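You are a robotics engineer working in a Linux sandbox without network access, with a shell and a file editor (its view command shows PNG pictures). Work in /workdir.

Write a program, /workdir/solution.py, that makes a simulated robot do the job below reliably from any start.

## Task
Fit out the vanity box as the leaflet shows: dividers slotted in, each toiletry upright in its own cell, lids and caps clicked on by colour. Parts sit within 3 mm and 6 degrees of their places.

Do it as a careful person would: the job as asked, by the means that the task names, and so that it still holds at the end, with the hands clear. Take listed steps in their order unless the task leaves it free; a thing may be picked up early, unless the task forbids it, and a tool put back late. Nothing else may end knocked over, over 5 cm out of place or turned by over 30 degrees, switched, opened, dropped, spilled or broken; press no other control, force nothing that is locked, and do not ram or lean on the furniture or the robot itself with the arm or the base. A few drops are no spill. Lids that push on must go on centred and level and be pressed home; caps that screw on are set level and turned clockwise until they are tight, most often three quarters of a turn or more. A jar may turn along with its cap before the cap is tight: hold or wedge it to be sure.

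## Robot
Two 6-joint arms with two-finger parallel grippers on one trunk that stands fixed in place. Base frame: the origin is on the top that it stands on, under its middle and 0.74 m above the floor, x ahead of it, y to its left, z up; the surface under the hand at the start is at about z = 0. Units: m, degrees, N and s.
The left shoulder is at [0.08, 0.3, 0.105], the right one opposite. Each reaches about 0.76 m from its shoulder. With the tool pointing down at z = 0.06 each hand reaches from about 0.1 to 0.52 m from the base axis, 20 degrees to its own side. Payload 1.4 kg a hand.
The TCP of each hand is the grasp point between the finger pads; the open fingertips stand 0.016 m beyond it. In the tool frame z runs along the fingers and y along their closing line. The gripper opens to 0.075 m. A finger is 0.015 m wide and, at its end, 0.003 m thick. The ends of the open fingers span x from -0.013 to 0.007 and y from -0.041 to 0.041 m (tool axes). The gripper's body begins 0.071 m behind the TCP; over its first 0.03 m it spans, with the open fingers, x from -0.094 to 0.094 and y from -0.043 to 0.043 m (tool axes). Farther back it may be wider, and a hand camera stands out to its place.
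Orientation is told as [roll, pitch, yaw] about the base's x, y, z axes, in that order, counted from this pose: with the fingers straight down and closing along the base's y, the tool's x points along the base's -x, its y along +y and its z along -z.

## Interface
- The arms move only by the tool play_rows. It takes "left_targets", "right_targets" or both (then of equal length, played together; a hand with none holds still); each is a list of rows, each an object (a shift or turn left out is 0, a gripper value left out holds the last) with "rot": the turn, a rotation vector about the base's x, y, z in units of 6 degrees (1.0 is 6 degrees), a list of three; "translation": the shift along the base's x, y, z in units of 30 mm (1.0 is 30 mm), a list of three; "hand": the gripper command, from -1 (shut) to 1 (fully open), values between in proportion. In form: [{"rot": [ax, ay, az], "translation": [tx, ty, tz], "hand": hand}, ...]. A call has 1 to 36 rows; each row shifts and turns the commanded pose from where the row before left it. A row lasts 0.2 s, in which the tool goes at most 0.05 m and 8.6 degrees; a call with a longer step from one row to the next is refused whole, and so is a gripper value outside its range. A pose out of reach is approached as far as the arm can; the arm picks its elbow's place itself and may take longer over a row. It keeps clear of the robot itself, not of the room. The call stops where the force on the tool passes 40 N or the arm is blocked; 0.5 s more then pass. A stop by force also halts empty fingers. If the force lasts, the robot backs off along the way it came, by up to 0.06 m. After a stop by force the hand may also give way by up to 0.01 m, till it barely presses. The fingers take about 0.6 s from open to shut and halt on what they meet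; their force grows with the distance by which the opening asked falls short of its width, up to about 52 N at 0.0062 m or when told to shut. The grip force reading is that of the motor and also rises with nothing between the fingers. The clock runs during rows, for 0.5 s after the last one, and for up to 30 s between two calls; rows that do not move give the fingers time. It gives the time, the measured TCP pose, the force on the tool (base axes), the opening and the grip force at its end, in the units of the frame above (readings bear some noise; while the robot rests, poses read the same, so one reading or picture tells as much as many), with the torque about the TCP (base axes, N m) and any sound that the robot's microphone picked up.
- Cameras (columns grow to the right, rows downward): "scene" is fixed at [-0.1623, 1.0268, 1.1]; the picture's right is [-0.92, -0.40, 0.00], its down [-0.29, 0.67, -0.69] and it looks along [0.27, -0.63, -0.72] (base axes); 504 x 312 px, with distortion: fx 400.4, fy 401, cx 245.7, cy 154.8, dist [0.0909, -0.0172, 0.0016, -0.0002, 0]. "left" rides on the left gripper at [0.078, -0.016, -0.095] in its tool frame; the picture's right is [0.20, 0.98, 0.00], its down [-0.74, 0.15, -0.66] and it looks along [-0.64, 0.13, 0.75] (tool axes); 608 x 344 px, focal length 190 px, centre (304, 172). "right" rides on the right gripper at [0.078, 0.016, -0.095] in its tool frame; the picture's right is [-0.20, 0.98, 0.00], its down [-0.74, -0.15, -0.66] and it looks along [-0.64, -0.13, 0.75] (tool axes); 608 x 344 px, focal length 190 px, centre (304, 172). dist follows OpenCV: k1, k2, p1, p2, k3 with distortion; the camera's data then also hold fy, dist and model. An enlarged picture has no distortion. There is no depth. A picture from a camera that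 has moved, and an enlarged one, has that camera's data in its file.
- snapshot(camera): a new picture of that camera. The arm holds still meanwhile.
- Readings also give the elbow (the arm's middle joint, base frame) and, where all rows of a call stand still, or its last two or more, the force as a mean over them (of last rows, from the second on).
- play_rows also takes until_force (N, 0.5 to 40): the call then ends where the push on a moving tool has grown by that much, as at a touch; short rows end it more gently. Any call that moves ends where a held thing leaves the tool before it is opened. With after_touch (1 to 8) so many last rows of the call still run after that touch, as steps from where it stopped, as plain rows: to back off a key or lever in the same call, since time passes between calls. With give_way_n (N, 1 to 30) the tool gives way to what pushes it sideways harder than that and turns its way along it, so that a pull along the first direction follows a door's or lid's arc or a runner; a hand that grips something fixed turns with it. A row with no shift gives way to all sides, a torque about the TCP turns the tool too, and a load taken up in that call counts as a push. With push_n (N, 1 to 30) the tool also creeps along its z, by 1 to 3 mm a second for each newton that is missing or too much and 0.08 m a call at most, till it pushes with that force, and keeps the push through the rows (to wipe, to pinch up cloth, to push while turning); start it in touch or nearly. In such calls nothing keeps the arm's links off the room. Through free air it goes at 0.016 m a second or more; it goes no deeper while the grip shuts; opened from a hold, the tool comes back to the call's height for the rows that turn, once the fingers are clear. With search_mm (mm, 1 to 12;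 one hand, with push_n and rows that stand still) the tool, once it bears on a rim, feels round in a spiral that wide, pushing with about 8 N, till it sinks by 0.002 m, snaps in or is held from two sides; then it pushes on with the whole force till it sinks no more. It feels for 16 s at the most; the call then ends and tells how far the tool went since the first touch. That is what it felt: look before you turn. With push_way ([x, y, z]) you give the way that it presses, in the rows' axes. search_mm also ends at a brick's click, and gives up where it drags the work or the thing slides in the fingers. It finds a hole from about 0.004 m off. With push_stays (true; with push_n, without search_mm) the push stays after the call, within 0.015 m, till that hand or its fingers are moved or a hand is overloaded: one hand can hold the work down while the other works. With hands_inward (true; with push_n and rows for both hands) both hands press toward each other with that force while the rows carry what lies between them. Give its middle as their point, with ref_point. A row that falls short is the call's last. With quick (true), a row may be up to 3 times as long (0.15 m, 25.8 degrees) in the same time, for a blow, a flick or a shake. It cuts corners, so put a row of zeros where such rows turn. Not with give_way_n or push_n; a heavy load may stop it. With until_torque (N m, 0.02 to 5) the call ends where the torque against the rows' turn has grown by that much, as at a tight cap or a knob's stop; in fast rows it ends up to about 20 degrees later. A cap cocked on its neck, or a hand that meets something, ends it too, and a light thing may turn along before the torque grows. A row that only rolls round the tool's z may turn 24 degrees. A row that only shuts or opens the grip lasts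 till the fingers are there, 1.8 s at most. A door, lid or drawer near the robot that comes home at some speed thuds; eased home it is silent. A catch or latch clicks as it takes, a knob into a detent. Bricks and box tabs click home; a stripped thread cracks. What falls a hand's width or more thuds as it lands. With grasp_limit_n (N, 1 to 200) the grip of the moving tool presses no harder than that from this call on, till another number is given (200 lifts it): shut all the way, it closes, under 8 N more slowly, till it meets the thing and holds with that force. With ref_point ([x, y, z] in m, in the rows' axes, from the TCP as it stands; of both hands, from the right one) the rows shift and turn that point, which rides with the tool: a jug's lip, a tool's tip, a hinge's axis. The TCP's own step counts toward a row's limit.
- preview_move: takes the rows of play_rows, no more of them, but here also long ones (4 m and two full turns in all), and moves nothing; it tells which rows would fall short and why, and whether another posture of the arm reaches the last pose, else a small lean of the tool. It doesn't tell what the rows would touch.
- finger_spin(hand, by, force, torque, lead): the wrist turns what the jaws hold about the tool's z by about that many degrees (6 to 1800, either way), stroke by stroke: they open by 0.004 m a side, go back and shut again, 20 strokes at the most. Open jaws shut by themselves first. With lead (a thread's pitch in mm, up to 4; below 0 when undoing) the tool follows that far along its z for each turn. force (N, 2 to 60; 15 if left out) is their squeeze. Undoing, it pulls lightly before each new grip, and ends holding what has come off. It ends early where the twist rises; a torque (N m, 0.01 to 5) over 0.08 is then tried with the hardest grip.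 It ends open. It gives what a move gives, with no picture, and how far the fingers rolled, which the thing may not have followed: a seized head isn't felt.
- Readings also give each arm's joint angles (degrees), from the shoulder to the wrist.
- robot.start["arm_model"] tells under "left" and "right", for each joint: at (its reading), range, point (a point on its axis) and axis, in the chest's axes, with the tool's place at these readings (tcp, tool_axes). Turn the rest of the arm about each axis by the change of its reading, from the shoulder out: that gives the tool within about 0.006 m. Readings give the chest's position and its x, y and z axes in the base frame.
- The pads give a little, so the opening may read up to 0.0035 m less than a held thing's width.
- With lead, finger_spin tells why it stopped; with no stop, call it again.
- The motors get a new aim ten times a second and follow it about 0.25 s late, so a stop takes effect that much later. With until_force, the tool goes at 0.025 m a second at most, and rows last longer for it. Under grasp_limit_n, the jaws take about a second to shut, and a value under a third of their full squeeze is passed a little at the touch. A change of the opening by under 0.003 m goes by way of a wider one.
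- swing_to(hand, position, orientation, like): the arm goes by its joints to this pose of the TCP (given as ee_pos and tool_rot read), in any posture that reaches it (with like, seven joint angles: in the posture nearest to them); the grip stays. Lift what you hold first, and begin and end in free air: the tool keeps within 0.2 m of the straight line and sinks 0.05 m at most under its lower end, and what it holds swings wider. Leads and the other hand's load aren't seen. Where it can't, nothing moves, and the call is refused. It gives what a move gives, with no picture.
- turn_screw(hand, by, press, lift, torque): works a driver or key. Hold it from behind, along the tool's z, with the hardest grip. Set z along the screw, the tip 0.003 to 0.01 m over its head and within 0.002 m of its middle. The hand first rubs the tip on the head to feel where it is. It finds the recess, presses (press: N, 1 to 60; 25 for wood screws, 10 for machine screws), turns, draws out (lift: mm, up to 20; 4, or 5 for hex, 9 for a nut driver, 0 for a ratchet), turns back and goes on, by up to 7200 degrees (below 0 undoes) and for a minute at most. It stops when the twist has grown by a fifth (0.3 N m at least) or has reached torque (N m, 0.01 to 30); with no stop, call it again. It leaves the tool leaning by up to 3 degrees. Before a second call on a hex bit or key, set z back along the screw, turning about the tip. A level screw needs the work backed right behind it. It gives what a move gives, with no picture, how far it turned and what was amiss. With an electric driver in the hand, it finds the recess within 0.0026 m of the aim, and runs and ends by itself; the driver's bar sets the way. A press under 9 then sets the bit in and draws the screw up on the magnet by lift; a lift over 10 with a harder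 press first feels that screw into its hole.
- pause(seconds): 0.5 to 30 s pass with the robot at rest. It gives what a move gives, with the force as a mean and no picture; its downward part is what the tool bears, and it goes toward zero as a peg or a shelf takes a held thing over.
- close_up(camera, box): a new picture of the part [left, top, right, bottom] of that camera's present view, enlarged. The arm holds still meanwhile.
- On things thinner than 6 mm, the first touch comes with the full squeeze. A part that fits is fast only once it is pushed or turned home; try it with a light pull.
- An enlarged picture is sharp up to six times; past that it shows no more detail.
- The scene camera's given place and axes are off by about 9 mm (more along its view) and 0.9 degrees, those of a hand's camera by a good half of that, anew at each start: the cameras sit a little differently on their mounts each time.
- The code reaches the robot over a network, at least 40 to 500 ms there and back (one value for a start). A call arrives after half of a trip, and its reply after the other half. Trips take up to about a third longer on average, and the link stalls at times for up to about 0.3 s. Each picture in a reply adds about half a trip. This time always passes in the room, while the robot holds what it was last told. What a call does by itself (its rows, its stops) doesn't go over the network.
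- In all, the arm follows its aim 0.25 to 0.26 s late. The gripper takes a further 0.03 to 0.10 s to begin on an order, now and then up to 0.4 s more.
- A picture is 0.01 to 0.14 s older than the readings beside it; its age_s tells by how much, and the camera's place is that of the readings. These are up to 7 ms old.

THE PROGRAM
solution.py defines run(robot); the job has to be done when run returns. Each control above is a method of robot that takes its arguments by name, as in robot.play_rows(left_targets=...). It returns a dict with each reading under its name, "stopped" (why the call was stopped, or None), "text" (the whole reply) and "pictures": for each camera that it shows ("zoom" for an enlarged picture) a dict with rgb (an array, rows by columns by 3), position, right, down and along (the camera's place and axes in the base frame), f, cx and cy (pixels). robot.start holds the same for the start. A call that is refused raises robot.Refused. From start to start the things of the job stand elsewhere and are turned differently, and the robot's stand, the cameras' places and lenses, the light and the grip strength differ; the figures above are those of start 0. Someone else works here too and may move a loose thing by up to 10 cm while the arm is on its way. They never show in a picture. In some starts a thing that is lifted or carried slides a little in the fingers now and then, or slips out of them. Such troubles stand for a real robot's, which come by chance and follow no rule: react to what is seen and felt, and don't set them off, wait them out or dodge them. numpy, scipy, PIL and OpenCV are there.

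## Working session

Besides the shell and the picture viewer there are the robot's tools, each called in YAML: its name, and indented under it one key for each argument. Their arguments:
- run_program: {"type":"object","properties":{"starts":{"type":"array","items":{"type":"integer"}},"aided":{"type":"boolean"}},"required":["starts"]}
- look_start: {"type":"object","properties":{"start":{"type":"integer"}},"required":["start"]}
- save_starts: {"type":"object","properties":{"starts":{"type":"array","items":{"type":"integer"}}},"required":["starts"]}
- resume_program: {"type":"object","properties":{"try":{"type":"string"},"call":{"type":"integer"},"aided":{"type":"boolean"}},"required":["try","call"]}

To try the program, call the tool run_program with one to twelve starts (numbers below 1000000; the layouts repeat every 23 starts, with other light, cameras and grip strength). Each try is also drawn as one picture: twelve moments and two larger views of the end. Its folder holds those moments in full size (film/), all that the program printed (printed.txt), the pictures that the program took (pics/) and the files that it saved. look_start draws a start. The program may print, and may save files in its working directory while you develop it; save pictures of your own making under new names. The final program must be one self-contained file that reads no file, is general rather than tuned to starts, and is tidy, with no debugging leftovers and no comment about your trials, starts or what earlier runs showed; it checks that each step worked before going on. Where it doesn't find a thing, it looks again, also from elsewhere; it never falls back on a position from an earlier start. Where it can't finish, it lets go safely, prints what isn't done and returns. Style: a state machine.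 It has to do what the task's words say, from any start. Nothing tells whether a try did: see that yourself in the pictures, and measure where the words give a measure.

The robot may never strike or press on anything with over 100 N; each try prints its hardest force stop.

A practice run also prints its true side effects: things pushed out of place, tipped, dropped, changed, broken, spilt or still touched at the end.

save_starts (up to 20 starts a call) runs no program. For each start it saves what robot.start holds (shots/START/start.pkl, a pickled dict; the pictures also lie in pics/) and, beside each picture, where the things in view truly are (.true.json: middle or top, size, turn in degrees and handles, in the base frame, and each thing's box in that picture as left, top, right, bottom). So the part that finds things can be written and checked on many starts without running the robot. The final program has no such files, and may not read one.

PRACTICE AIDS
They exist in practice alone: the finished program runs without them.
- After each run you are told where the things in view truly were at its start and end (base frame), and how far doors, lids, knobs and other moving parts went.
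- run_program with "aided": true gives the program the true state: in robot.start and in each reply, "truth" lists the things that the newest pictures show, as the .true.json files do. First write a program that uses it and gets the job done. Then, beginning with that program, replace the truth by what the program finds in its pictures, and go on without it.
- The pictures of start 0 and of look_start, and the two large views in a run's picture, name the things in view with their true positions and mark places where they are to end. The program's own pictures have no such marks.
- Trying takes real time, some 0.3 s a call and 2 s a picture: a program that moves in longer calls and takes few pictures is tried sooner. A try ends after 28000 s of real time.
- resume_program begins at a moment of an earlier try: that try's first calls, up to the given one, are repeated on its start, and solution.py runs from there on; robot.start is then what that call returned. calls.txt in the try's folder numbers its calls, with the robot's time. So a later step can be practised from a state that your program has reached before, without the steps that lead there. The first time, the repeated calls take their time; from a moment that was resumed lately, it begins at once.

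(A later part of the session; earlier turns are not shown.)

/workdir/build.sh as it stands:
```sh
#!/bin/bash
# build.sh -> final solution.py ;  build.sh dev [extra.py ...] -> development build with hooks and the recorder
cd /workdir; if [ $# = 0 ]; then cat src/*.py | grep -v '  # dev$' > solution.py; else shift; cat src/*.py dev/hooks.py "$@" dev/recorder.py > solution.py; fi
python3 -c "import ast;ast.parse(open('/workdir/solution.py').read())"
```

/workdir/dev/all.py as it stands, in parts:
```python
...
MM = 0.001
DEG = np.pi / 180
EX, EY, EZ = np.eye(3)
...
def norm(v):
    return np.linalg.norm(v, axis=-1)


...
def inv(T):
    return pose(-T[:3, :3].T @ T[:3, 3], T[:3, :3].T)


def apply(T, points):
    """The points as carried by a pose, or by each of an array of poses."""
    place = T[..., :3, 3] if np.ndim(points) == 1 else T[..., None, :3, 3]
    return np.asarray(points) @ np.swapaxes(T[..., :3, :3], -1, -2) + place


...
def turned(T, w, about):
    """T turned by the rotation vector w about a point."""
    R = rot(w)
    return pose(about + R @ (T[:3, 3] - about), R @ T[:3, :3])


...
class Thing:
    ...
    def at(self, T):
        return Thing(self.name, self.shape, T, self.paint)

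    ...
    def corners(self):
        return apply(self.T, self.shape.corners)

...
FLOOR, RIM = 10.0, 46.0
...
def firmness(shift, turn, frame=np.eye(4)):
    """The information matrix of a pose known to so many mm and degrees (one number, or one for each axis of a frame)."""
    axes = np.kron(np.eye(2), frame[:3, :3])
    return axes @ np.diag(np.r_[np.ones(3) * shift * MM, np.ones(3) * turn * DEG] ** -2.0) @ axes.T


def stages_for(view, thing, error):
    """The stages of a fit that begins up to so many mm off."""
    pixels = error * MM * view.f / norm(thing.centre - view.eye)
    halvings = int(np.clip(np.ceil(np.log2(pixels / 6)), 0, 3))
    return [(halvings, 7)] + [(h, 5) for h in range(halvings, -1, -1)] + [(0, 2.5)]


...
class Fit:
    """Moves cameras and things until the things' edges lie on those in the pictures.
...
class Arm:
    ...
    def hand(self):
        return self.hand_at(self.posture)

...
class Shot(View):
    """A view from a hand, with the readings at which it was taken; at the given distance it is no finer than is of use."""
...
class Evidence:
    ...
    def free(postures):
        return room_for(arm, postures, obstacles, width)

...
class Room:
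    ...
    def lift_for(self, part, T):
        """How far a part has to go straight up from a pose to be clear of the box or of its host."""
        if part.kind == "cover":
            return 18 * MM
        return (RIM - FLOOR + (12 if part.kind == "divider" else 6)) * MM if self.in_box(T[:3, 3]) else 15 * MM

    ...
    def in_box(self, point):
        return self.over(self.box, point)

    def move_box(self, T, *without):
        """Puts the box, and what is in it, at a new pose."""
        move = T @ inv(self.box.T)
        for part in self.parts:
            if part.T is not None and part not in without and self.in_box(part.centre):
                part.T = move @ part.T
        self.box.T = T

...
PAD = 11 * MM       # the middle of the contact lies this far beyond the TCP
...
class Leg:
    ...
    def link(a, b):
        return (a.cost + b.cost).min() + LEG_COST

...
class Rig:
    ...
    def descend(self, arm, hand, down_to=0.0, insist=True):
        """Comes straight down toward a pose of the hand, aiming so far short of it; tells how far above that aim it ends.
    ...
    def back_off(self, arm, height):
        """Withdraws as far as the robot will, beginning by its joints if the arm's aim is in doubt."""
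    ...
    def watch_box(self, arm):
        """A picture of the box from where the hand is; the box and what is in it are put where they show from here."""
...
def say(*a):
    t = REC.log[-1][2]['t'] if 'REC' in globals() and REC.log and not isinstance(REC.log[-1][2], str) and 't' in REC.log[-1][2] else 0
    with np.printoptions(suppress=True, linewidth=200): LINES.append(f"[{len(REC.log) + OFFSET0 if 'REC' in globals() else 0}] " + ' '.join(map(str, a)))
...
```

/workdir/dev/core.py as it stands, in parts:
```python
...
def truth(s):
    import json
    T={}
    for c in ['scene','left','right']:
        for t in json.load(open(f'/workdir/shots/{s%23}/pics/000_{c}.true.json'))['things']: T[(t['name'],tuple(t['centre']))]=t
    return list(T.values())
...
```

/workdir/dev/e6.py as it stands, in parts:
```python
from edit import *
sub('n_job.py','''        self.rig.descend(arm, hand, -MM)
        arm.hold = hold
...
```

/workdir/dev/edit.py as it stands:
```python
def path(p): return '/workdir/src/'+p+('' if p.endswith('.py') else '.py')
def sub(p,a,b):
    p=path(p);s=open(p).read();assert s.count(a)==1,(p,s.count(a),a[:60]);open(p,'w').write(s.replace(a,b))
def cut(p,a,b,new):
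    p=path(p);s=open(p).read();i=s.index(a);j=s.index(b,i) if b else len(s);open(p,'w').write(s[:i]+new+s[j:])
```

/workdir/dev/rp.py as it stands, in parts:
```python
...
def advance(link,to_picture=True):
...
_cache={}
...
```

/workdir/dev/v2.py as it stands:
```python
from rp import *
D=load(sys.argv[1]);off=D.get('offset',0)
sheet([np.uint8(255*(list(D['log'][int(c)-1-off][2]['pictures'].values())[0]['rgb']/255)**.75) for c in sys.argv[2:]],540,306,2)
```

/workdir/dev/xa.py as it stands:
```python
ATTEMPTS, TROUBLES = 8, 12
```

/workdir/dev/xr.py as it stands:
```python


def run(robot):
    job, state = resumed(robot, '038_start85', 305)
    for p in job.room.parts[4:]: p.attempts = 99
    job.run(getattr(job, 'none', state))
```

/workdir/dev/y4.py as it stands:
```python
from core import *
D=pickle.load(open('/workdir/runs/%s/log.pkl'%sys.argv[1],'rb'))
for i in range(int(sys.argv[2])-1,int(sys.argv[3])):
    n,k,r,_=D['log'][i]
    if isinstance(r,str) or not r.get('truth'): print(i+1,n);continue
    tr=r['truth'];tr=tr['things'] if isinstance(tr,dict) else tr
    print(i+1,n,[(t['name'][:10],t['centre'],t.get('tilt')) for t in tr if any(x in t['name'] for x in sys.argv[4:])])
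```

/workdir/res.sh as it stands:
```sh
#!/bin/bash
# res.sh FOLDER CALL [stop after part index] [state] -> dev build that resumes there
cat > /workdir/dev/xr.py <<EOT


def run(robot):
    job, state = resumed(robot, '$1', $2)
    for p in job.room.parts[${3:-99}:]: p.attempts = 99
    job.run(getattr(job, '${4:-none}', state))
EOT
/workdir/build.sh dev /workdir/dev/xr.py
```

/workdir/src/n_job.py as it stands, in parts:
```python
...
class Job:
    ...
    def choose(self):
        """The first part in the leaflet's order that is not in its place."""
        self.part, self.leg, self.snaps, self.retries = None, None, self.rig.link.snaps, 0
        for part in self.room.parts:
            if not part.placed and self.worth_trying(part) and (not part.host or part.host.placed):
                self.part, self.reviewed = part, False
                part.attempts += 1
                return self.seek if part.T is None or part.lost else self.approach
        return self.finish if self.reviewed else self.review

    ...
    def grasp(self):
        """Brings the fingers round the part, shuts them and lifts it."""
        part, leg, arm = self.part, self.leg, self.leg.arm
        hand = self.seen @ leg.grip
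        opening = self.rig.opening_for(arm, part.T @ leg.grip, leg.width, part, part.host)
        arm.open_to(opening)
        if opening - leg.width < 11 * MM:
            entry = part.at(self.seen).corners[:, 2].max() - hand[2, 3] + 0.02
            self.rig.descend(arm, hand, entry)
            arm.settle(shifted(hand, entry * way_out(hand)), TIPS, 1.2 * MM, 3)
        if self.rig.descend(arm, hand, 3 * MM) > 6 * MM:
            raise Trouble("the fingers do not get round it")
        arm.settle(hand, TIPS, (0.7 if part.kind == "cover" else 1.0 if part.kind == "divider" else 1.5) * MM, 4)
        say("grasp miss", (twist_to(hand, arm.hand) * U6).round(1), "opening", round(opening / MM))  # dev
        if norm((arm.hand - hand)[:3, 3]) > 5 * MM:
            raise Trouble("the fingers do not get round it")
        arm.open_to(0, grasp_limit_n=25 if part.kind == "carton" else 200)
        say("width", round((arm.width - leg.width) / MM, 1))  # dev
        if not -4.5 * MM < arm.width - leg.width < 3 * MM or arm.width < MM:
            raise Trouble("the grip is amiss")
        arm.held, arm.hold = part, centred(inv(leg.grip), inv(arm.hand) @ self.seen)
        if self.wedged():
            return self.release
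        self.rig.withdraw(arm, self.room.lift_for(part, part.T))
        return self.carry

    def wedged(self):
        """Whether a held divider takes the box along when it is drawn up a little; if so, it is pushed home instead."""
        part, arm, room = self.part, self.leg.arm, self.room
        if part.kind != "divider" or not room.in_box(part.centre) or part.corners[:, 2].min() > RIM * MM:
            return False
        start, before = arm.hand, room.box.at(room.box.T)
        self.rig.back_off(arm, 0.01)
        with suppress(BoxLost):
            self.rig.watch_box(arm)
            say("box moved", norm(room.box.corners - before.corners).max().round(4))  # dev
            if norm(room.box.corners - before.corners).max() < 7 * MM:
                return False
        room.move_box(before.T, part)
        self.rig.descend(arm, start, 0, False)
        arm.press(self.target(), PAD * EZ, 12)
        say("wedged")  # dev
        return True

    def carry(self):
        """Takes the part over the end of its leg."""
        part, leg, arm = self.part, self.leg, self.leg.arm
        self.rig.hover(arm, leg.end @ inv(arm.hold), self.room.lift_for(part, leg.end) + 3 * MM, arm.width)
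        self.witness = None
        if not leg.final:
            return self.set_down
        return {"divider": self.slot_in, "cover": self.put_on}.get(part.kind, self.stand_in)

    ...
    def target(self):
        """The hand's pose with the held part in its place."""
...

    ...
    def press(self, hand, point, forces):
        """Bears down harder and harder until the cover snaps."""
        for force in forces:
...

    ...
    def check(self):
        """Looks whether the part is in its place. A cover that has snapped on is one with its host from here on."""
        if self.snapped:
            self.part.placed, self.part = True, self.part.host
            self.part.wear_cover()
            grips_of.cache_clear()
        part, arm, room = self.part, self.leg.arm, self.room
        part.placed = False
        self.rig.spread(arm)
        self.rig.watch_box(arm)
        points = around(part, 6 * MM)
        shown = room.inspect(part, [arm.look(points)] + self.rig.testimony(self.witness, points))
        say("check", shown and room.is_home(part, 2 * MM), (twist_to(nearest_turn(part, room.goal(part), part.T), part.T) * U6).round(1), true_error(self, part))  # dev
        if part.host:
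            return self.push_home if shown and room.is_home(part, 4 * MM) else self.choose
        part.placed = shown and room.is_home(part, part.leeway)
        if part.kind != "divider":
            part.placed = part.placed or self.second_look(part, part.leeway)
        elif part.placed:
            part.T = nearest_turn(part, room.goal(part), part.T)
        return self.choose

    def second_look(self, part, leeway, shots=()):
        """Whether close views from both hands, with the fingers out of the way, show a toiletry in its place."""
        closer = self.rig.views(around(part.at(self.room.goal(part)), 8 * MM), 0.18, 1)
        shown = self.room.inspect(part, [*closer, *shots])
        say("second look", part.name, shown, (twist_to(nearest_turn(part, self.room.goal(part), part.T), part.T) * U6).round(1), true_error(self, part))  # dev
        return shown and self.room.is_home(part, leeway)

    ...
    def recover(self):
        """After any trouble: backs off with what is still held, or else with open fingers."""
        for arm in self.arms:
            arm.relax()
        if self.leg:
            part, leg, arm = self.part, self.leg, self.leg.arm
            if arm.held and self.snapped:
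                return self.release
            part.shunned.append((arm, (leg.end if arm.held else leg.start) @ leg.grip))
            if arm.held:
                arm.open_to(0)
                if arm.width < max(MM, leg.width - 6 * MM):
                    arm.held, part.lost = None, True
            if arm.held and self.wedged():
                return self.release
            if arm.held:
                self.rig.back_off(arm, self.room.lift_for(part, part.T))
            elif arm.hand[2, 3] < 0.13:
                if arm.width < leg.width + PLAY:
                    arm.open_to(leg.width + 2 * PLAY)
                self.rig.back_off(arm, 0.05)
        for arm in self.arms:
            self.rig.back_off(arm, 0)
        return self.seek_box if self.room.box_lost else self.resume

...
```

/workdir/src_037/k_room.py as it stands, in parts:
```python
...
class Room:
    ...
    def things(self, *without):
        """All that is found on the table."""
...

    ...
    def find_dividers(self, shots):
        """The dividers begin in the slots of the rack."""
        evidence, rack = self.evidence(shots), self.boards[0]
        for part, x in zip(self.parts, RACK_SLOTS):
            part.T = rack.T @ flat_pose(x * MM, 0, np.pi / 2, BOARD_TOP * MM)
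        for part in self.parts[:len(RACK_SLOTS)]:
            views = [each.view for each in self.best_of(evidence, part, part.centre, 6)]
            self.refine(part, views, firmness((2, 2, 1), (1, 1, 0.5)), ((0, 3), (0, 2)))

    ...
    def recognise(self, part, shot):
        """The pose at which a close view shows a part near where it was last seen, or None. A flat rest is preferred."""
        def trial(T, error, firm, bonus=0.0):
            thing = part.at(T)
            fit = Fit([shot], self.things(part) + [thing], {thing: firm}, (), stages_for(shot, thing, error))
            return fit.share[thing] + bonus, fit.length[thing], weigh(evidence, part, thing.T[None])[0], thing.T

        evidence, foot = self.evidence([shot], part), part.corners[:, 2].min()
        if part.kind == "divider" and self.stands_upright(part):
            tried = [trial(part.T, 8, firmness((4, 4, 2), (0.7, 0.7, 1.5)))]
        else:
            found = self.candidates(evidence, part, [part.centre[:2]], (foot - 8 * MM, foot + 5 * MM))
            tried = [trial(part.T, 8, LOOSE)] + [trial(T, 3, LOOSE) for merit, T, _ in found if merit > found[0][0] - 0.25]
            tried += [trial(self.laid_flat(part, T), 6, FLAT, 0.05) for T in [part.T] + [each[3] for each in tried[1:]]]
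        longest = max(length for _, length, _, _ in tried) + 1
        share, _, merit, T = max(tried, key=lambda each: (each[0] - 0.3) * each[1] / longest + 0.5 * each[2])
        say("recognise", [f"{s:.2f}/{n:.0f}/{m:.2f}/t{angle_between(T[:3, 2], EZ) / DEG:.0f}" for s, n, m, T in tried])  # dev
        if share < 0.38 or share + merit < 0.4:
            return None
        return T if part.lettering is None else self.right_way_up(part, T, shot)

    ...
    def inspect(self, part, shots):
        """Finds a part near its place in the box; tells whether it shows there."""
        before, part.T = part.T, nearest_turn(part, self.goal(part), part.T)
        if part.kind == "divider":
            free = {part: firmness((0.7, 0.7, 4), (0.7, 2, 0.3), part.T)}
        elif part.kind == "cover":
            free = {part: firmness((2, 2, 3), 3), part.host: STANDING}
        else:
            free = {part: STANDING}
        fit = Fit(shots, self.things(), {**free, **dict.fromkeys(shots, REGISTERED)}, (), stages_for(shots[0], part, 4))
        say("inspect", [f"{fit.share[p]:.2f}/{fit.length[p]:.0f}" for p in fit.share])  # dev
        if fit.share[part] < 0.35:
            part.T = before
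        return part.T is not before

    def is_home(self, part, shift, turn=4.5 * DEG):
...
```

```bash
cd /workdir/dev && python3 - <<'E'
from core import *
import collections
print(collections.Counter(t.get('tilt') for s in range(23) for t in truth(s) if 'divider' in t['name']))
E
grep -h -A3 -E "divider (left|right)" ../runs/03[78]_start*/say.txt | grep recognise | sed 's/.*\///' | sort | uniq -c
cat > e1.py <<'E'
from edit import *
sub('n_job.py','self.rig.back_off(arm, 0.01)','self.rig.back_off(arm, 0.022)')
E
python3 e1.py; cd ..; ./res.sh 038_start85 305 4
```

```text
Counter({0: 92})
     20 t0']
     25 t1']
      8 t2']
      3 t3']
      6 t4']
      2 t6']
```

resume_program:
  try: "038_start85"
  call: 305
  aided: true

```text
start 85: the program ran to its end; ended at 666 s after 69 calls; force stops 0; side effects: none; picture: runs/040_start85/film.png
truly, at the start (base frame, m): vanity box middle [0.315, 0.206, 0.023], turned -95.0 degrees; long divider middle [0.163, 0.485, 0.025], turned -90.0 degrees; short divider middle [0.263, 0.485, 0.025], turned -90.0 degrees; long divider middle [0.213, 0.485, 0.025], turned -90.0 degrees; short divider middle [0.313, 0.485, 0.025], turned -90.0 degrees; rose water bottle middle [0.351, 0.393, 0.05], turned -92.0 degrees; hair oil bottle middle [0.073, 0.488, 0.047], turned -119.0 degrees; talc tin middle [0.589, 0.465, 0.051], turned -84.0 degrees; cotton bud tub middle [0.101, 0.039, 0.04], turned 92.0 degrees; sandal soap carton middle [0.432, -0.335, 0.033], turned 179.0 degrees; henna carton middle [0.37, 0.043, 0.042], turned -95.0 degrees; cold cream pot middle [0.135, -0.214, 0.036], turned -126.0 degrees; balm pot middle [0.079, -0.074, 0.028], turned 136.0 degrees; face clay pot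 middle [0.508, -0.222, 0.028], turned 60.0 degrees; cold cream lid middle [0.175, -0.025, 0.015], turned -90.0 degrees; balm lid middle [0.175, -0.115, 0.015], turned -90.0 degrees
truly, at the end (base frame, m): vanity box middle [0.342, 0.223, 0.023], turned -93.0 degrees; long divider middle [0.371, 0.221, 0.027], turned 87.0 degrees; short divider middle [0.344, 0.254, 0.027], turned 177.0 degrees; long divider middle [0.314, 0.224, 0.027], turned 87.0 degrees; short divider middle [0.34, 0.191, 0.027], turned 177.0 degrees; rose water bottle middle [0.351, 0.393, 0.05], turned -92.0 degrees; hair oil bottle middle [0.073, 0.488, 0.047], turned -119.0 degrees; talc tin middle [0.589, 0.465, 0.051], turned -84.0 degrees; cotton bud tub middle [0.101, 0.039, 0.04], turned 92.0 degrees; sandal soap carton middle [0.432, -0.335, 0.033], turned 179.0 degrees; henna carton middle [0.37, 0.043, 0.042], turned -95.0 degrees; balm pot middle [0.079, -0.074, 0.028], turned 136.0 degrees; face clay pot middle [0.508, -0.222, 0.028], turned 60.0 degrees; rose water cap middle [0.26, -0.241, 0.018], turned -59.0 degrees; cold cream lid middle [0.175, -0.025, 0.015], turned -90.0 degrees; balm lid middle [0.175, -0.115, 0.015], turned -90.0 degrees
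slot_in, short divider: the box is not where it was
Not done: rose water bottle, hair oil bottle, talc tin, hair oil cap, rose water cap, cotton bud tub, sandal soap carton, henna carton, cold cream pot, balm pot, face clay pot, cold cream lid, balm lid, face clay lid
calls 69 pics 15 real 156 cpu 11 MB 200
```

```bash
cd /workdir/dev && grep -v drift ../runs/040_start85/say.txt | head -18 | cut -c1-170; python3 y4.py 040_start85 13 19 "short div" box | cut -c1-200; grep -B2 -E "recognise.*/t[3-9]'\]$" ../runs/03[78]_start*/say.txt | grep -v drift | grep -E "divider|recogn" | cut -c13-120
```

```text
[305] == approach t=560
[305] short divider left final [4.8 1.4 1.4] lean 8 [-2.  0. 32.]
[310] recognise ['0.68/1122/0.08/t4']
[310] off plan [-1.9  1.1  0.4  1.4 -0.1 -0.2]
[310] == grasp t=572
[315] grasp miss [-0.1  0.8 -0.9  0.3  0.2  0.6] opening 23
[316] width -0.7
[319] register 0.80/4208 [ 1.6  1.3 -2.2 -0.6  0.8 -0.4]
[319] box moved 0.0065
[321] == carry t=588
[323] == slot_in t=590
[326] register 0.12/5998 [-0.8  6.7 -9.3 -1.2  0.4 -1.7]
[326] TROUBLE the box is not where it was
[326] == recover t=594
[329] == seek_box t=599
[332] == resume t=603
[332] == replan t=603
[332] == carry t=603
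13 play_rows [('vanity box', [0.315, 0.205, 0.025], 1), ('short divi', [0.318, 0.236, 0.029], 1), ('short divi', [0.312, 0.173, 0.037], 3), ('vanity box', [0.569, 0.143, 0.133], 0)]
14 snapshot [('vanity box', [0.315, 0.205, 0.025], 1), ('short divi', [0.318, 0.236, 0.029], 1), ('short divi', [0.312, 0.173, 0.037], 3), ('vanity box', [0.569, 0.143, 0.133], 0)]
15 preview_move [('vanity box', [0.315, 0.205, 0.025], 1), ('short divi', [0.318, 0.236, 0.029], 1), ('short divi', [0.312, 0.173, 0.037], 3), ('vanity box', [0.569, 0.143, 0.133], 0)]
16 play_rows [('vanity box', [0.317, 0.204, 0.073], 2), ('short divi', [0.319, 0.235, 0.077], 2), ('short divi', [0.314, 0.172, 0.089], 3), ('vanity box', [0.569, 0.143, 0.133], 0)]
17 preview_move [('vanity box', [0.317, 0.204, 0.073], 2), ('short divi', [0.319, 0.235, 0.077], 2), ('short divi', [0.314, 0.172, 0.089], 3), ('vanity box', [0.569, 0.143, 0.133], 0)]
18 play_rows [('vanity box', [0.313, 0.204, 0.067], 4), ('short divi', [0.316, 0.235, 0.069], 4), ('short divi', [0.31, 0.173, 0.085], 1), ('vanity box', [0.569, 0.143, 0.133], 0)]
19 preview_move [('vanity box', [0.313, 0.204, 0.066], 4), ('short divi', [0.316, 0.235, 0.068], 4), ('short divi', [0.31, 0.173, 0.085], 1), ('vanity box', [0.569, 0.143, 0.133], 0)]
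start72/say.txt:[235] recognise ['0.93/624/0.09/t3']
start73/say.txt:[144] recognise ['0.92/955/0.10/t3']
start74/say.txt:[144] recognise ['0.88/728/0.17/t4']
start74/say.txt:[251] recognise ['0.65/882/-0.11/t4']
start76/say.txt:[94] recognise ['0.86/712/0.08/t6']
start77/say.txt:[94] recognise ['0.90/700/0.09/t3']
start80/say.txt:[95] recognise ['0.96/1345/0.08/t6']
start80/say.txt:[148] recognise ['0.93/608/0.09/t4']
start85/say.txt:[93] recognise ['0.96/1342/0.10/t4']
start85/say.txt:[147] recognise ['0.91/948/0.08/t4']
start85/say.txt:[310] recognise ['0.69/1145/0.09/t4']
```

```bash
cd /workdir/dev && cat > e1.py <<'E'
from edit import *
cut('n_job.py','''        if self.wedged():
            return self.release
''','    def carry(self)','''        return self.carry if self.lift(self.rig.withdraw) else self.release

    def lift(self, go_up):
        """Takes the held part up; tells whether it comes free. A divider that takes the box along is pushed home instead."""
        part, arm, room = self.part, self.leg.arm, self.room
        start, before = arm.hand, room.box.at(room.box.T)
        slotted = part.kind == "divider" and room.in_box(part.centre) and part.corners[:, 2].min() < RIM * MM
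        go_up(arm, room.lift_for(part, part.T))
        if not slotted:
            return True
        with suppress(BoxLost):
            self.rig.watch_box(arm)
            say("box moved", norm(room.box.corners - before.corners).max().round(4))  # dev
            if norm(room.box.corners - before.corners).max() < 8 * MM:
                return True
        room.move_box(before.T, part)
        self.rig.descend(arm, start, 0, False)
        arm.press(self.target(), PAD * EZ, 12)
        say("wedged")  # dev
        return False

''')
sub('n_job.py','''            if arm.held and self.wedged():
                return self.release
            if arm.held:
                self.rig.back_off(arm, self.room.lift_for(part, part.T))
            elif arm.hand[2, 3] < 0.13:
''','''            if arm.held and not self.lift(self.rig.back_off):
                return self.release
            if not arm.held and arm.hand[2, 3] < 0.13:
''')
E
python3 e1.py; cd ..; ./res.sh 038_start85 305 4
```

```text
(no output)
```

resume_program:
  try: "038_start85"
  call: 305
  aided: true

```text
start 85: the program ran to its end; ended at 720 s after 119 calls; force stops 0; side effects: none; picture: runs/041_start85/film.png
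truly, at the start (base frame, m): vanity box middle [0.315, 0.206, 0.023], turned -95.0 degrees; long divider middle [0.163, 0.485, 0.025], turned -90.0 degrees; short divider middle [0.263, 0.485, 0.025], turned -90.0 degrees; long divider middle [0.213, 0.485, 0.025], turned -90.0 degrees; short divider middle [0.313, 0.485, 0.025], turned -90.0 degrees; rose water bottle middle [0.351, 0.393, 0.05], turned -92.0 degrees; hair oil bottle middle [0.073, 0.488, 0.047], turned -119.0 degrees; talc tin middle [0.589, 0.465, 0.051], turned -84.0 degrees; cotton bud tub middle [0.101, 0.039, 0.04], turned 92.0 degrees; sandal soap carton middle [0.432, -0.335, 0.033], turned 179.0 degrees; henna carton middle [0.37, 0.043, 0.042], turned -95.0 degrees; cold cream pot middle [0.135, -0.214, 0.036], turned -126.0 degrees; balm pot middle [0.079, -0.074, 0.028], turned 136.0 degrees; face clay pot middle [0.508, -0.222, 0.028], turned 60.0 degrees; cold cream lid middle [0.175, -0.025, 0.015], turned -90.0 degrees; balm lid middle [0.175, -0.115, 0.015], turned -90.0 degrees
truly, at the end (base frame, m): vanity box middle [0.313, 0.206, 0.023], turned -95.0 degrees; long divider middle [0.341, 0.203, 0.027], turned 85.0 degrees; short divider middle [0.316, 0.237, 0.027], turned 175.0 degrees; long divider middle [0.284, 0.209, 0.027], turned 85.0 degrees; short divider middle [0.31, 0.175, 0.027], turned 175.0 degrees; rose water bottle middle [0.351, 0.393, 0.05], turned -92.0 degrees; hair oil bottle middle [0.073, 0.488, 0.047], turned -119.0 degrees; talc tin middle [0.589, 0.465, 0.051], turned -84.0 degrees; cotton bud tub middle [0.101, 0.039, 0.04], turned 92.0 degrees; sandal soap carton middle [0.432, -0.335, 0.033], turned 179.0 degrees; henna carton middle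 [0.37, 0.043, 0.042], turned -95.0 degrees; balm pot middle [0.079, -0.074, 0.028], turned 136.0 degrees; face clay pot middle [0.508, -0.222, 0.028], turned 60.0 degrees; rose water cap middle [0.26, -0.241, 0.018], turned -59.0 degrees; cold cream lid middle [0.175, -0.025, 0.015], turned -90.0 degrees; balm lid middle [0.175, -0.115, 0.015], turned -90.0 degrees
Not done: rose water bottle, hair oil bottle, talc tin, hair oil cap, rose water cap, cotton bud tub, sandal soap carton, henna carton, cold cream pot, balm pot, face clay pot, cold cream lid, balm lid, face clay lid
calls 119 pics 31 real 220 cpu 14 MB 216
```

```bash
cd /workdir/dev && grep -v drift ../runs/041_start85/say.txt | head -28 | cut -c1-170; python3 y4.py 041_start85 13 24 "short div" box | cut -c1-160
```

```text
[305] == approach t=560
[305] short divider left final [4.8 1.4 1.4] lean 8 [-2.  0. 32.]
[310] recognise ['0.69/1130/0.08/t4']
[310] off plan [-1.6  1.   0.5  1.5 -0.1 -0.2]
[310] == grasp t=572
[314] grasp miss [-0.4  0.1 -1.   0.5  0.3  0.2] opening 23
[315] width -0.7
[318] register 0.19/5481 [ 5.2  4.3 -0.6 -2.2  2.4  0. ]
[321] wedged
[321] == release t=588
[325] == check t=594
[327] register 0.79/5111 [ 2.4 -1.5 -0.  -0.1  0.1  0.5]
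[329] register 0.63/406 [-13.9   3.9   5.8  -0.6   0.1  -1. ]
[330] inspect ['0.77/938']
[330] check False [-0.1  0.2  1.9  0.5  1.6  0.3] TRUE [-0.4 -0.3 -0. ]
[330] == choose t=595
[330] == approach t=595
[330] short divider left final [4.8 1.4 1.4] lean 8 [-2.  0. 32.]
[332] recognise ['0.65/1160/0.09/t3']
[332] off plan [-1.   2.1  0.1  1.8 -0.3 -0.2]
[332] == grasp t=600
[335] grasp miss [ 0.3  0.4  2.  -0.  -0.1  0.4] opening 23
[336] width -1.0
[339] register 0.19/5694 [ 6.9 -2.6  0.6  0.7  3.2 -1. ]
[342] wedged
[342] == release t=615
[346] == check t=620
[348] register 0.81/5251 [-1.1 -0.6 -0.4  0.2 -0.1 -0.3]
13 close_up [('vanity box', [0.317, 0.206, 0.051], 2), ('short divi', [0.319, 0.237, 0.056], 2), ('short divi', [0.313, 0.174, 0.064], 4), ('vanity box', [0.569
14 preview_move [('vanity box', [0.317, 0.206, 0.051], 2), ('short divi', [0.32, 0.237, 0.056], 2), ('short divi', [0.313, 0.174, 0.065], 4), ('vanity box', [0.
15 play_rows [('vanity box', [0.313, 0.207, 0.023], 0), ('short divi', [0.316, 0.239, 0.027], 0), ('short divi', [0.31, 0.176, 0.037], 3), ('vanity box', [0.569
16 play_rows [('vanity box', [0.313, 0.207, 0.023], 0), ('short divi', [0.316, 0.239, 0.027], 0), ('short divi', [0.31, 0.176, 0.027], 1), ('vanity box', [0.569
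17 play_rows [('vanity box', [0.313, 0.207, 0.023], 0), ('short divi', [0.316, 0.239, 0.027], 0), ('short divi', [0.31, 0.176, 0.027], 1), ('vanity box', [0.569
18 play_rows [('vanity box', [0.313, 0.207, 0.023], 0), ('short divi', [0.316, 0.239, 0.027], 0), ('short divi', [0.31, 0.176, 0.027], 0), ('vanity box', [0.569
19 preview_move [('vanity box', [0.313, 0.207, 0.023], 0), ('short divi', [0.316, 0.239, 0.027], 0), ('short divi', [0.31, 0.176, 0.027], 0), ('vanity box', [0.
20 play_rows [('vanity box', [0.313, 0.207, 0.023], 0), ('short divi', [0.316, 0.239, 0.027], 0), ('short divi', [0.31, 0.176, 0.027], 0), ('vanity box', [0.569
21 play_rows [('vanity box', [0.313, 0.207, 0.023], 0), ('short divi', [0.316, 0.239, 0.027], 0), ('short divi', [0.31, 0.176, 0.027], 0), ('vanity box', [0.569
22 close_up [('vanity box', [0.313, 0.207, 0.023], 0), ('short divi', [0.316, 0.239, 0.027], 0), ('short divi', [0.31, 0.176, 0.027], 0), ('vanity box', [0.569,
23 close_up [('vanity box', [0.313, 0.207, 0.023], 0), ('short divi', [0.316, 0.239, 0.027], 0), ('short divi', [0.31, 0.176, 0.027], 0), ('vanity box', [0.569,
24 close_up [('vanity box', [0.313, 0.207, 0.023], 0), ('short divi', [0.316, 0.239, 0.027], 0), ('short divi', [0.31, 0.176, 0.027], 0), ('vanity box', [0.569,
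```

```bash
cd /workdir/dev && cat > e1.py <<'E'
from edit import *
sub('n_job.py','''        part.placed = shown and room.is_home(part, part.leeway)
        if part.kind != "divider":
            part.placed = part.placed or self.second_look(part, part.leeway)
        elif part.placed:
''','''        part.placed = shown and room.is_home(part, part.leeway) or self.second_look(part, part.leeway)
        if part.placed and part.kind == "divider":
''')
sub('n_job.py','show a toiletry in its place','show a part in its place')
sub('n_job.py','''        self.part, self.leg, self.snaps, self.retries = None, None, self.rig.link.snaps, 0
''','''        self.part, self.leg, self.witness, self.snaps, self.retries = None, None, None, self.rig.link.snaps, 0
''')
sub('k_room.py','firmness((2, 2, 1), (1, 1, 0.5)), ((0, 3), (0, 2)))','firmness((2, 2, 1), (0.03, 0.5, 0.5), part.T), ((0, 3), (0, 2)))')
sub('k_room.py','firmness((4, 4, 2), (0.7, 0.7, 1.5)))]','firmness((4, 4, 2), (0.03, 0.7, 1.5), part.T))]')
sub('k_room.py','(0.7, 2, 0.3), part.T)}','(0.1, 2, 0.3), part.T)}')
E
python3 e1.py
cat > z3.py <<'E'
from rp import *
import re
for path in sorted(glob.glob('/workdir/runs/03[78]_start*')):
    run=os.path.basename(path);L=open(path+'/say.txt').read()
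    calls=[int(m[1]) for m in re.finditer(r'\[(\d+)\] (long|short) divider (left|right)',L)]
    out=[]
    for c in calls[:4]:
        job,st=start(run,c,quiet=True)
        if st.__name__!='approach': continue
        part=job.part;arm=job.arms[0]
        part.T=turned(part.T,-np.arcsin(part.T[2,1])*part.T[:3,0],apply(part.T,0.034*EZ))
        try:
            k,r=advance(job.rig.link);arm=[a for a in job.arms if a.side==k['camera']][0]
        except End: continue
        shot=Shot(list(r['pictures'].values())[0],arm,norm(part.centre-(arm.hand@arm.mount)[:3,3]))
        res=[]
        for firm in (firmness((4,4,2),(0.7,0.7,1.5)),firmness((4,4,2),(0.03,0.7,1.5),part.T)):
            t=part.at(part.T);f=Fit([shot],job.room.things(part)+[t],{t:firm},(),stages_for(shot,t,8));res.append((f.share[t],t.T))
        d=apply(inv(res[0][1]),apply(res[1][1],0.03*EZ))-0.03*EZ
        out.append(f"{res[0][0]:.2f}>{res[1][0]:.2f} l{res[0][1][2,1]/DEG:.0f}>{res[1][1][2,1]/DEG:.1f} d{(d/MM).round(1)}")
    print(run[-2:],' | '.join(out));_cache.clear() if '_cache' in globals() else None
    import rp;rp._cache.clear()
E
python3 z3.py
```

```text
70 0.87>0.87 l-0>-0.0 d[-0.3  0.   0.1] | 0.85>0.86 l-1>-0.0 d[0.3 0.1 0.5] | 0.97>0.97 l0>-0.0 d[-0.9  0.1  0.5] | 0.97>0.98 l0>-0.0 d[2.2 0.  0.2]
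71 0.86>0.85 l0>-0.0 d[-0.3 -0.1  0.4] | 0.96>0.97 l-0>-0.0 d[-0.   0.  -0.1] | 0.96>0.96 l0>0.0 d[-1.9 -0.1  0.9] | 0.97>0.97 l0>-0.0 d[-0.7 -0.   0.2]
72 0.89>0.93 l-1>0.0 d[0.  0.1 0.3] | 0.89>0.92 l-0>0.0 d[0.1 0.  0.2] | 0.95>0.95 l0>0.0 d[0.  0.  0.2] | 0.98>0.85 l-0>-0.0 d[-0.7  0.  -0.1]
73 0.88>0.89 l1>-0.0 d[-0.1 -0.2  0.2] | 0.90>0.90 l0>0.0 d[-2.2 -0.   0.6] | 0.88>0.91 l1>0.0 d[-7.3 -0.1 -0.4] | 0.95>0.93 l-0>0.0 d[-0.1  0.1  0.7]
74 0.93>0.79 l1>-0.0 d[-0.  -0.1 -0.1] | 0.93>0.89 l0>-0.0 d[-0.3 -0.1 -0.4] | 0.93>0.87 l2>0.0 d[-1.3 -0.4  2.7] | 0.96>0.96 l0>0.0 d[ 0.  0. -0.]
75 0.86>0.83 l0>-0.0 d[-1.2 -0.1 -0.6] | 0.88>0.91 l-0>-0.0 d[ 0.  0. -0.] | 0.95>0.94 l0>-0.0 d[-0.6 -0.  -0.1] | 0.95>0.96 l-0>-0.0 d[-0.  -0.  -0.1]
76 0.76>0.91 l1>-0.0 d[-0.1 -0.1  0.4] | 0.92>0.91 l0>0.0 d[ 0.   0.  -0.1] | 0.89>0.90 l0>0.0 d[ 1.6  0.1 -0.9] | 0.96>0.95 l0>-0.0 d[-0.4 -0.1  0.3]
77 0.94>0.93 l-1>-0.0 d[-0.  0. -0.] | 0.93>0.92 l0>-0.0 d[ 0.1 -0.   0.1] | 0.99>1.00 l-0>-0.0 d[ 0.3  0.  -0.1] | 1.00>1.00 l0>0.0 d[-1.2 -0.   0.3]
78 0.94>0.74 l3>-0.0 d[-2.6 -0.4  2.5] | 0.91>0.85 l1>0.0 d[ 0.6  0.2 -1. ] | 0.92>0.86 l0>-0.0 d[-0.8 -0.2  0.9] | 0.86>0.84 l0>-0.0 d[-0.2 -0.   0.3]
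79 0.93>0.87 l0>0.0 d[-5.4  0.2 -1.1] | 0.96>0.96 l-0>0.0 d[-0.2 -0.   0. ] | 0.98>0.99 l-0>-0.0 d[-0.9 -0.   0.3] | 0.94>0.92 l0>0.0 d[-0.7  0.  -0.3]
80 0.73>0.78 l-0>-0.0 d[-0.2 -0.   0.3] | 0.96>0.89 l4>0.0 d[ 0.4 -0.2 -0.8] | 0.90>0.90 l1>0.0 d[-1.   0.2 -1.5] | 0.99>0.70 l2>0.0 d[-0.7  0.2  0.4]
81 0.93>0.92 l-0>-0.0 d[-0.   0.  -0.1] | 0.93>0.90 l-0>-0.0 d[ 0.1  0.  -0.1] | 0.96>0.97 l1>0.0 d[ 0.   0.1 -0.6] | 0.97>0.97 l0>0.0 d[ 0.6  0.1 -0.4]
82 0.96>0.95 l0>0.0 d[-0.  -0.  -0.1] | 0.96>0.96 l0>0.0 d[-0.2 -0.1 -0.3] | 0.98>0.97 l0>0.0 d[-1.1 -0.1 -0.4] | 0.97>0.98 l0>0.0 d[0.5 0.  0.4]
83 0.96>0.96 l0>0.0 d[-0.4  0.   0.6] | 0.92>0.92 l0>0.0 d[ 0. -0. -0.] | 0.90>0.92 l-0>0.0 d[0.1 0.  0. ] | 0.91>0.91 l1>0.0 d[ 1.  -0.  -0.1]
84 0.96>0.96 l-0>0.0 d[ 0.  -0.  -0.1] | 0.91>0.87 l0>-0.0 d[-0.1 -0.1 -0.2] | 0.94>0.95 l-0>-0.0 d[-0.1  0.   0.1] | 0.92>0.86 l-1>-0.0 d[ 0.1 -0.  -0.6]
85 0.97>0.88 l3>0.0 d[ 0.6 -0.3 -0.3] | 0.90>0.90 l0>0.0 d[ 1.6  0.  -0.5] | 0.98>0.74 l2>0.0 d[-6.6 -0.1 -0.2] | 0.99>0.77 l3>0.0 d[-6.2 -0.1  0.1]
```

```bash
cd /workdir/dev && for x in "038_start80 95" "038_start80 148" "038_start85 93" "038_start85 147" "037_start76 94" "037_start74 144"; do set -- $x; python3 y4.py $1 $2 $2 divider | cut -c1-260; done; python3 y4.py 038_start85 1 3 divider | cut -c1-260; python3 v2.py 038_start80 95 148; cp a.png b.png; python3 v2.py 038_start85 93 310; python3 -c "
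import cv2,numpy as np
cv2.imwrite('a.png',np.vstack([cv2.imread('b.png'),cv2.imread('a.png')]))"
```

```text
95 close_up [('long divid', [0.203, 0.35, 0.025], 0), ('short divi', [0.303, 0.345, 0.025], 0), ('long divid', [0.253, 0.348, 0.025], 0), ('short divi', [0.353, 0.343, 0.025], 0)]
148 close_up [('long divid', [0.364, 0.026, 0.027], 0), ('short divi', [0.302, 0.345, 0.025], 0), ('long divid', [0.252, 0.348, 0.025], 0), ('short divi', [0.352, 0.343, 0.025], 0)]
93 close_up [('long divid', [0.163, 0.485, 0.025], 0), ('short divi', [0.263, 0.485, 0.025], 0), ('long divid', [0.213, 0.485, 0.025], 0), ('short divi', [0.313, 0.485, 0.025], 0)]
147 close_up [('long divid', [0.343, 0.203, 0.027], 0), ('short divi', [0.263, 0.485, 0.025], 0), ('long divid', [0.213, 0.485, 0.025], 0), ('short divi', [0.313, 0.485, 0.025], 0)]
94 close_up [('long divid', [0.194, 0.379, 0.025], 0), ('short divi', [0.294, 0.379, 0.025], 0), ('long divid', [0.244, 0.379, 0.025], 0), ('short divi', [0.344, 0.38, 0.025], 0)]
144 close_up [('long divid', [0.274, -0.01, 0.027], 0), ('short divi', [0.263, 0.285, 0.025], 0), ('long divid', [0.213, 0.285, 0.025], 0), ('short divi', [0.313, 0.285, 0.025], 0)]
1 swing_to [('long divid', [0.163, 0.485, 0.025], 0), ('short divi', [0.263, 0.485, 0.025], 0), ('long divid', [0.213, 0.485, 0.025], 0), ('short divi', [0.313, 0.485, 0.025], 0)]
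2 preview_move [('long divid', [0.163, 0.485, 0.025], 0), ('short divi', [0.263, 0.485, 0.025], 0), ('long divid', [0.213, 0.485, 0.025], 0), ('short divi', [0.313, 0.485, 0.025], 0)]
3 play_rows [('long divid', [0.163, 0.485, 0.025], 0), ('short divi', [0.263, 0.485, 0.025], 0), ('long divid', [0.213, 0.485, 0.025], 0), ('short divi', [0.313, 0.485, 0.025], 0)]
```

View /workdir/dev/a.png

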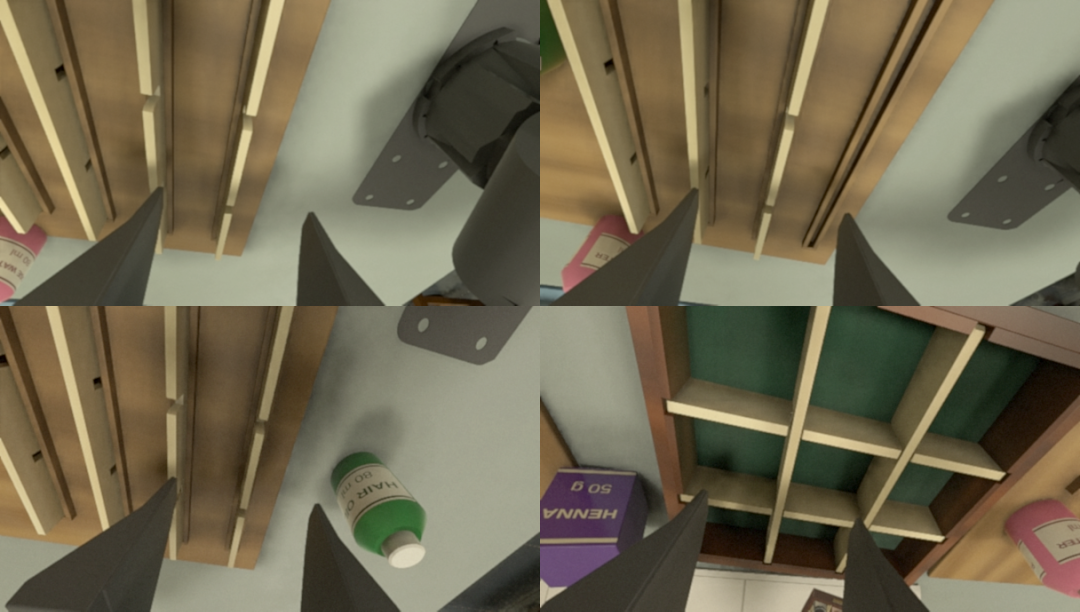

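```bash
cd /workdir && ./res.sh 038_start85 305 4
```

```text
(no output)
```

resume_program:
  try: "038_start85"
  call: 305
  aided: true

```text
start 85: the program ran to its end; ended at 628 s after 42 calls; force stops 0; side effects: none; picture: runs/042_start85/film.png
truly, at the start (base frame, m): vanity box middle [0.315, 0.206, 0.023], turned -95.0 degrees; long divider middle [0.163, 0.485, 0.025], turned -90.0 degrees; short divider middle [0.263, 0.485, 0.025], turned -90.0 degrees; long divider middle [0.213, 0.485, 0.025], turned -90.0 degrees; short divider middle [0.313, 0.485, 0.025], turned -90.0 degrees; rose water bottle middle [0.351, 0.393, 0.05], turned -92.0 degrees; hair oil bottle middle [0.073, 0.488, 0.047], turned -119.0 degrees; talc tin middle [0.589, 0.465, 0.051], turned -84.0 degrees; cotton bud tub middle [0.101, 0.039, 0.04], turned 92.0 degrees; sandal soap carton middle [0.432, -0.335, 0.033], turned 179.0 degrees; henna carton middle [0.37, 0.043, 0.042], turned -95.0 degrees; cold cream pot middle [0.135, -0.214, 0.036], turned -126.0 degrees; balm pot middle [0.079, -0.074, 0.028], turned 136.0 degrees; face clay pot middle [0.508, -0.222, 0.028], turned 60.0 degrees; cold cream lid middle [0.175, -0.025, 0.015], turned -90.0 degrees; balm lid middle [0.175, -0.115, 0.015], turned -90.0 degrees
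truly, at the end (base frame, m): vanity box middle [0.316, 0.204, 0.023], turned -95.0 degrees; long divider middle [0.345, 0.202, 0.027], turned 85.0 degrees; short divider middle [0.319, 0.236, 0.027], turned 175.0 degrees; long divider middle [0.288, 0.207, 0.027], turned 85.0 degrees; short divider middle [0.313, 0.173, 0.027], turned 175.0 degrees; rose water bottle middle [0.351, 0.393, 0.05], turned -92.0 degrees; hair oil bottle middle [0.073, 0.488, 0.047], turned -119.0 degrees; talc tin middle [0.589, 0.465, 0.051], turned -84.0 degrees; cotton bud tub middle [0.101, 0.039, 0.04], turned 92.0 degrees; sandal soap carton middle [0.432, -0.335, 0.033], turned 179.0 degrees; henna carton middle [0.37, 0.043, 0.042], turned -95.0 degrees; balm pot middle [0.079, -0.074, 0.028], turned 136.0 degrees; face clay pot middle [0.508, -0.222, 0.028], turned 60.0 degrees; rose water cap middle [0.26, -0.241, 0.018], turned -59.0 degrees; cold cream lid middle [0.175, -0.025, 0.015], turned -90.0 degrees; balm lid middle [0.175, -0.115, 0.015], turned -90.0 degrees
Not done: rose water bottle, hair oil bottle, talc tin, hair oil cap, rose water cap, cotton bud tub, sandal soap carton, henna carton, cold cream pot, balm pot, face clay pot, cold cream lid, balm lid, face clay lid
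calls 42 pics 10 real 70 cpu 5 MB 199
```

```bash
cd /workdir/dev && grep -v drift ../runs/042_start85/say.txt | head -28 | cut -c1-170; cd ..; ./res.sh 038_start79 159 2
```

```text
[305] == approach t=560
[305] short divider left final [4.8 1.4 1.4] lean 8 [-2.  0. 32.]
[310] recognise ['0.73/895/0.08/t2']
[310] off plan [-2.2  0.3  0.3  0.   0.1  0. ]
[310] == grasp t=572
[316] grasp miss [ 0.8  0.   0.3  0.  -0.1 -0.1] opening 23
[317] width -0.7
[320] register 0.17/5540 [ 3.2 -1.8 -4.2  1.5  1.7  0.3]
[323] wedged
[323] == release t=590
[327] == check t=596
[329] register 0.81/5136 [-0.6  2.4 -0.  -0.1  0.2  0.1]
[331] register 0.53/634 [-20.7   0.9   4.4   0.6   1.2  -1.7]
[332] inspect ['0.71/985']
[332] check False [-0.1  0.3  1.   0.1  1.2  0.1] TRUE [-0.4 -0.3 -0. ]
[338] register 0.80/4075 [-0.8  1.6  0.3  0.  -0.1 -0. ]
[344] register 0.78/5106 [-1.5 -1.4  1.   0.2  0.  -0.2]
[347] inspect ['0.90/2885']
[347] second look short divider True [ 0.4  0.2 -0.3  0.1  0.8  0.1] TRUE [-0.4 -0.3 -0. ]
[347] == choose t=628
[347] == review t=628
[347] == choose t=628
[347] == finish t=628
[347] == report t=628
```

resume_program:
  try: "038_start79"
  call: 159
  aided: true

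```text
start 79: the program ran to its end; ended at 379 s after 94 calls; force stops 0; side effects: none; picture: runs/043_start79/film.png
truly, at the start (base frame, m): vanity box middle [0.323, 0.181, 0.023], turned 27.0 degrees; long divider middle [0.208, 0.479, 0.025], turned -86.0 degrees; short divider middle [0.308, 0.485, 0.025], turned -86.0 degrees; long divider middle [0.258, 0.482, 0.025], turned -86.0 degrees; short divider middle [0.358, 0.488, 0.025], turned -86.0 degrees; rose water bottle middle [0.404, 0.521, 0.05], turned -105.0 degrees; hair oil bottle middle [0.333, 0.705, 0.021], turned 3.0 degrees; sandal soap carton middle [0.36, -0.183, 0.041], turned -161.0 degrees; henna carton middle [0.641, -0.14, 0.038], turned 131.0 degrees; cold cream pot middle [0.304, -0.371, 0.028], turned 69.0 degrees; balm pot middle [0.371, -0.278, 0.036], turned -28.0 degrees; face clay pot middle [0.093, -0.103, 0.028], turned -68.0 degrees; rose water cap middle [0.285, -0.24, 0.018], turned -107.0 degrees; hair oil cap middle [0.298, -0.165, 0.018], turned -90.0 degrees; cold cream lid middle [0.179, -0.075, 0.013], turned -14.0 degrees; balm lid middle [0.223, -0.187, 0.015], turned -1.0 degrees
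truly, at the end (base frame, m): vanity box middle [0.323, 0.181, 0.023], turned 27.0 degrees; long divider middle [0.31, 0.207, 0.027], turned -153.0 degrees; short divider middle [0.307, 0.485, 0.025], turned -86.0 degrees; long divider middle [0.336, 0.156, 0.027], turned -153.0 degrees; short divider middle [0.357, 0.488, 0.025], turned -86.0 degrees; rose water bottle middle [0.403, 0.521, 0.05], turned -105.0 degrees; hair oil bottle middle [0.333, 0.705, 0.021], turned 3.0 degrees; talc tin middle [0.418, 0.382, 0.059], turned -127.0 degrees; cotton bud tub middle [0.243, 0.012, 0.022], turned -159.0 degrees; sandal soap carton middle [0.36, -0.183, 0.041], turned -161.0 degrees; henna carton middle [0.641, -0.14, 0.038], turned 131.0 degrees; cold cream pot middle [0.304, -0.371, 0.028], turned 69.0 degrees; balm pot middle [0.371, -0.278, 0.036], turned -28.0 degrees; face clay pot middle [0.093, -0.103, 0.028], turned -68.0 degrees; rose water cap middle [0.285, -0.24, 0.018], turned -107.0 degrees; hair oil cap middle [0.298, -0.165, 0.018], turned -90.0 degrees
slot_in, long divider: it sticks in its slots
slot_in, long divider: it sticks in its slots
Not done: short divider, short divider, rose water bottle, hair oil bottle, talc tin, hair oil cap, rose water cap, cotton bud tub, sandal soap carton, henna carton, cold cream pot, balm pot, face clay pot, cold cream lid, balm lid, face clay lid
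calls 94 pics 21 real 162 cpu 9 MB 157
```

```bash
cd /workdir/dev && grep -v drift ../runs/043_start79/say.txt | grep -vE "register|held" | head -40 | cut -c1-170
```

```text
[159] == slot_in t=281
[171] line up 41 [ 0.4  1.4 -1.  -0.7 -0.8  0.2]
[179] line up 38 [ 1.2 -0.6 -0.1 -1.7 -0.9 -0.1]
[183] line up 34 [ 1.5 -1.9  2.6 -2.7 -1.6 -0.1]
[187] lowered 24 [35.5 36.3] [ 0.7 -1.9 35.2 -0.8 -0.7 -0.2]
[187] TROUBLE it sticks in its slots
[187] == recover t=306
[191] == resume t=310
[191] == replan t=310
[191] == carry t=310
[194] == slot_in t=317
[200] line up 41 [ 0.5  0.3 -0.9  0.1  0.1  0. ]
[206] line up 38 [-0.3 -0.5  0.7  0.  -0.1 -0. ]
[210] line up 34 [ 1.6 -0.4  2.4 -1.1 -1.1 -0. ]
[213] lowered 24 [35.5 36.4] [ 0.4 -1.  35.5 -0.7 -0.9 -0.3]
[213] TROUBLE it sticks in its slots
[213] == recover t=334
[217] == resume t=338
[217] == replan t=338
[217] == carry t=338
[220] == slot_in t=345
[227] line up 41 [ 0.3 -0.1 -0.5  0.2  0.3  0.2]
[230] line up 38 [ 0.2 -0.4  0.3  0.2  0.1  0. ]
[231] line up 34 [-0.  -0.1  0.4  0.2  0.   0. ]
[233] lowered 24 [24.2 23.7] [-0.   0.6 24.   0.1 -0.2 -0.2]
[236] lowered 12 [11.  11.5] [-0.3  0.6 11.5  0.1 -0.   0.1]
[240] lowered -2 [-0.7 -0.2] [-0.1  0.4 -0.3  0.2  0.1  0. ]
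[240] == release t=364
[244] == check t=368
[249] inspect ['0.91/2395']
[249] check True [-0.1 -0.2 -0.2 -0.  -0.  -0. ] TRUE [ 0.2  0.3 -0. ]
[249] == choose t=369
[249] == review t=369
[249] == choose t=369
[249] == finish t=369
[253] == report t=378
```

```bash
cd /workdir && ./build.sh dev dev/xa.py && cp -r src src_044
```

```text
(no output)
```

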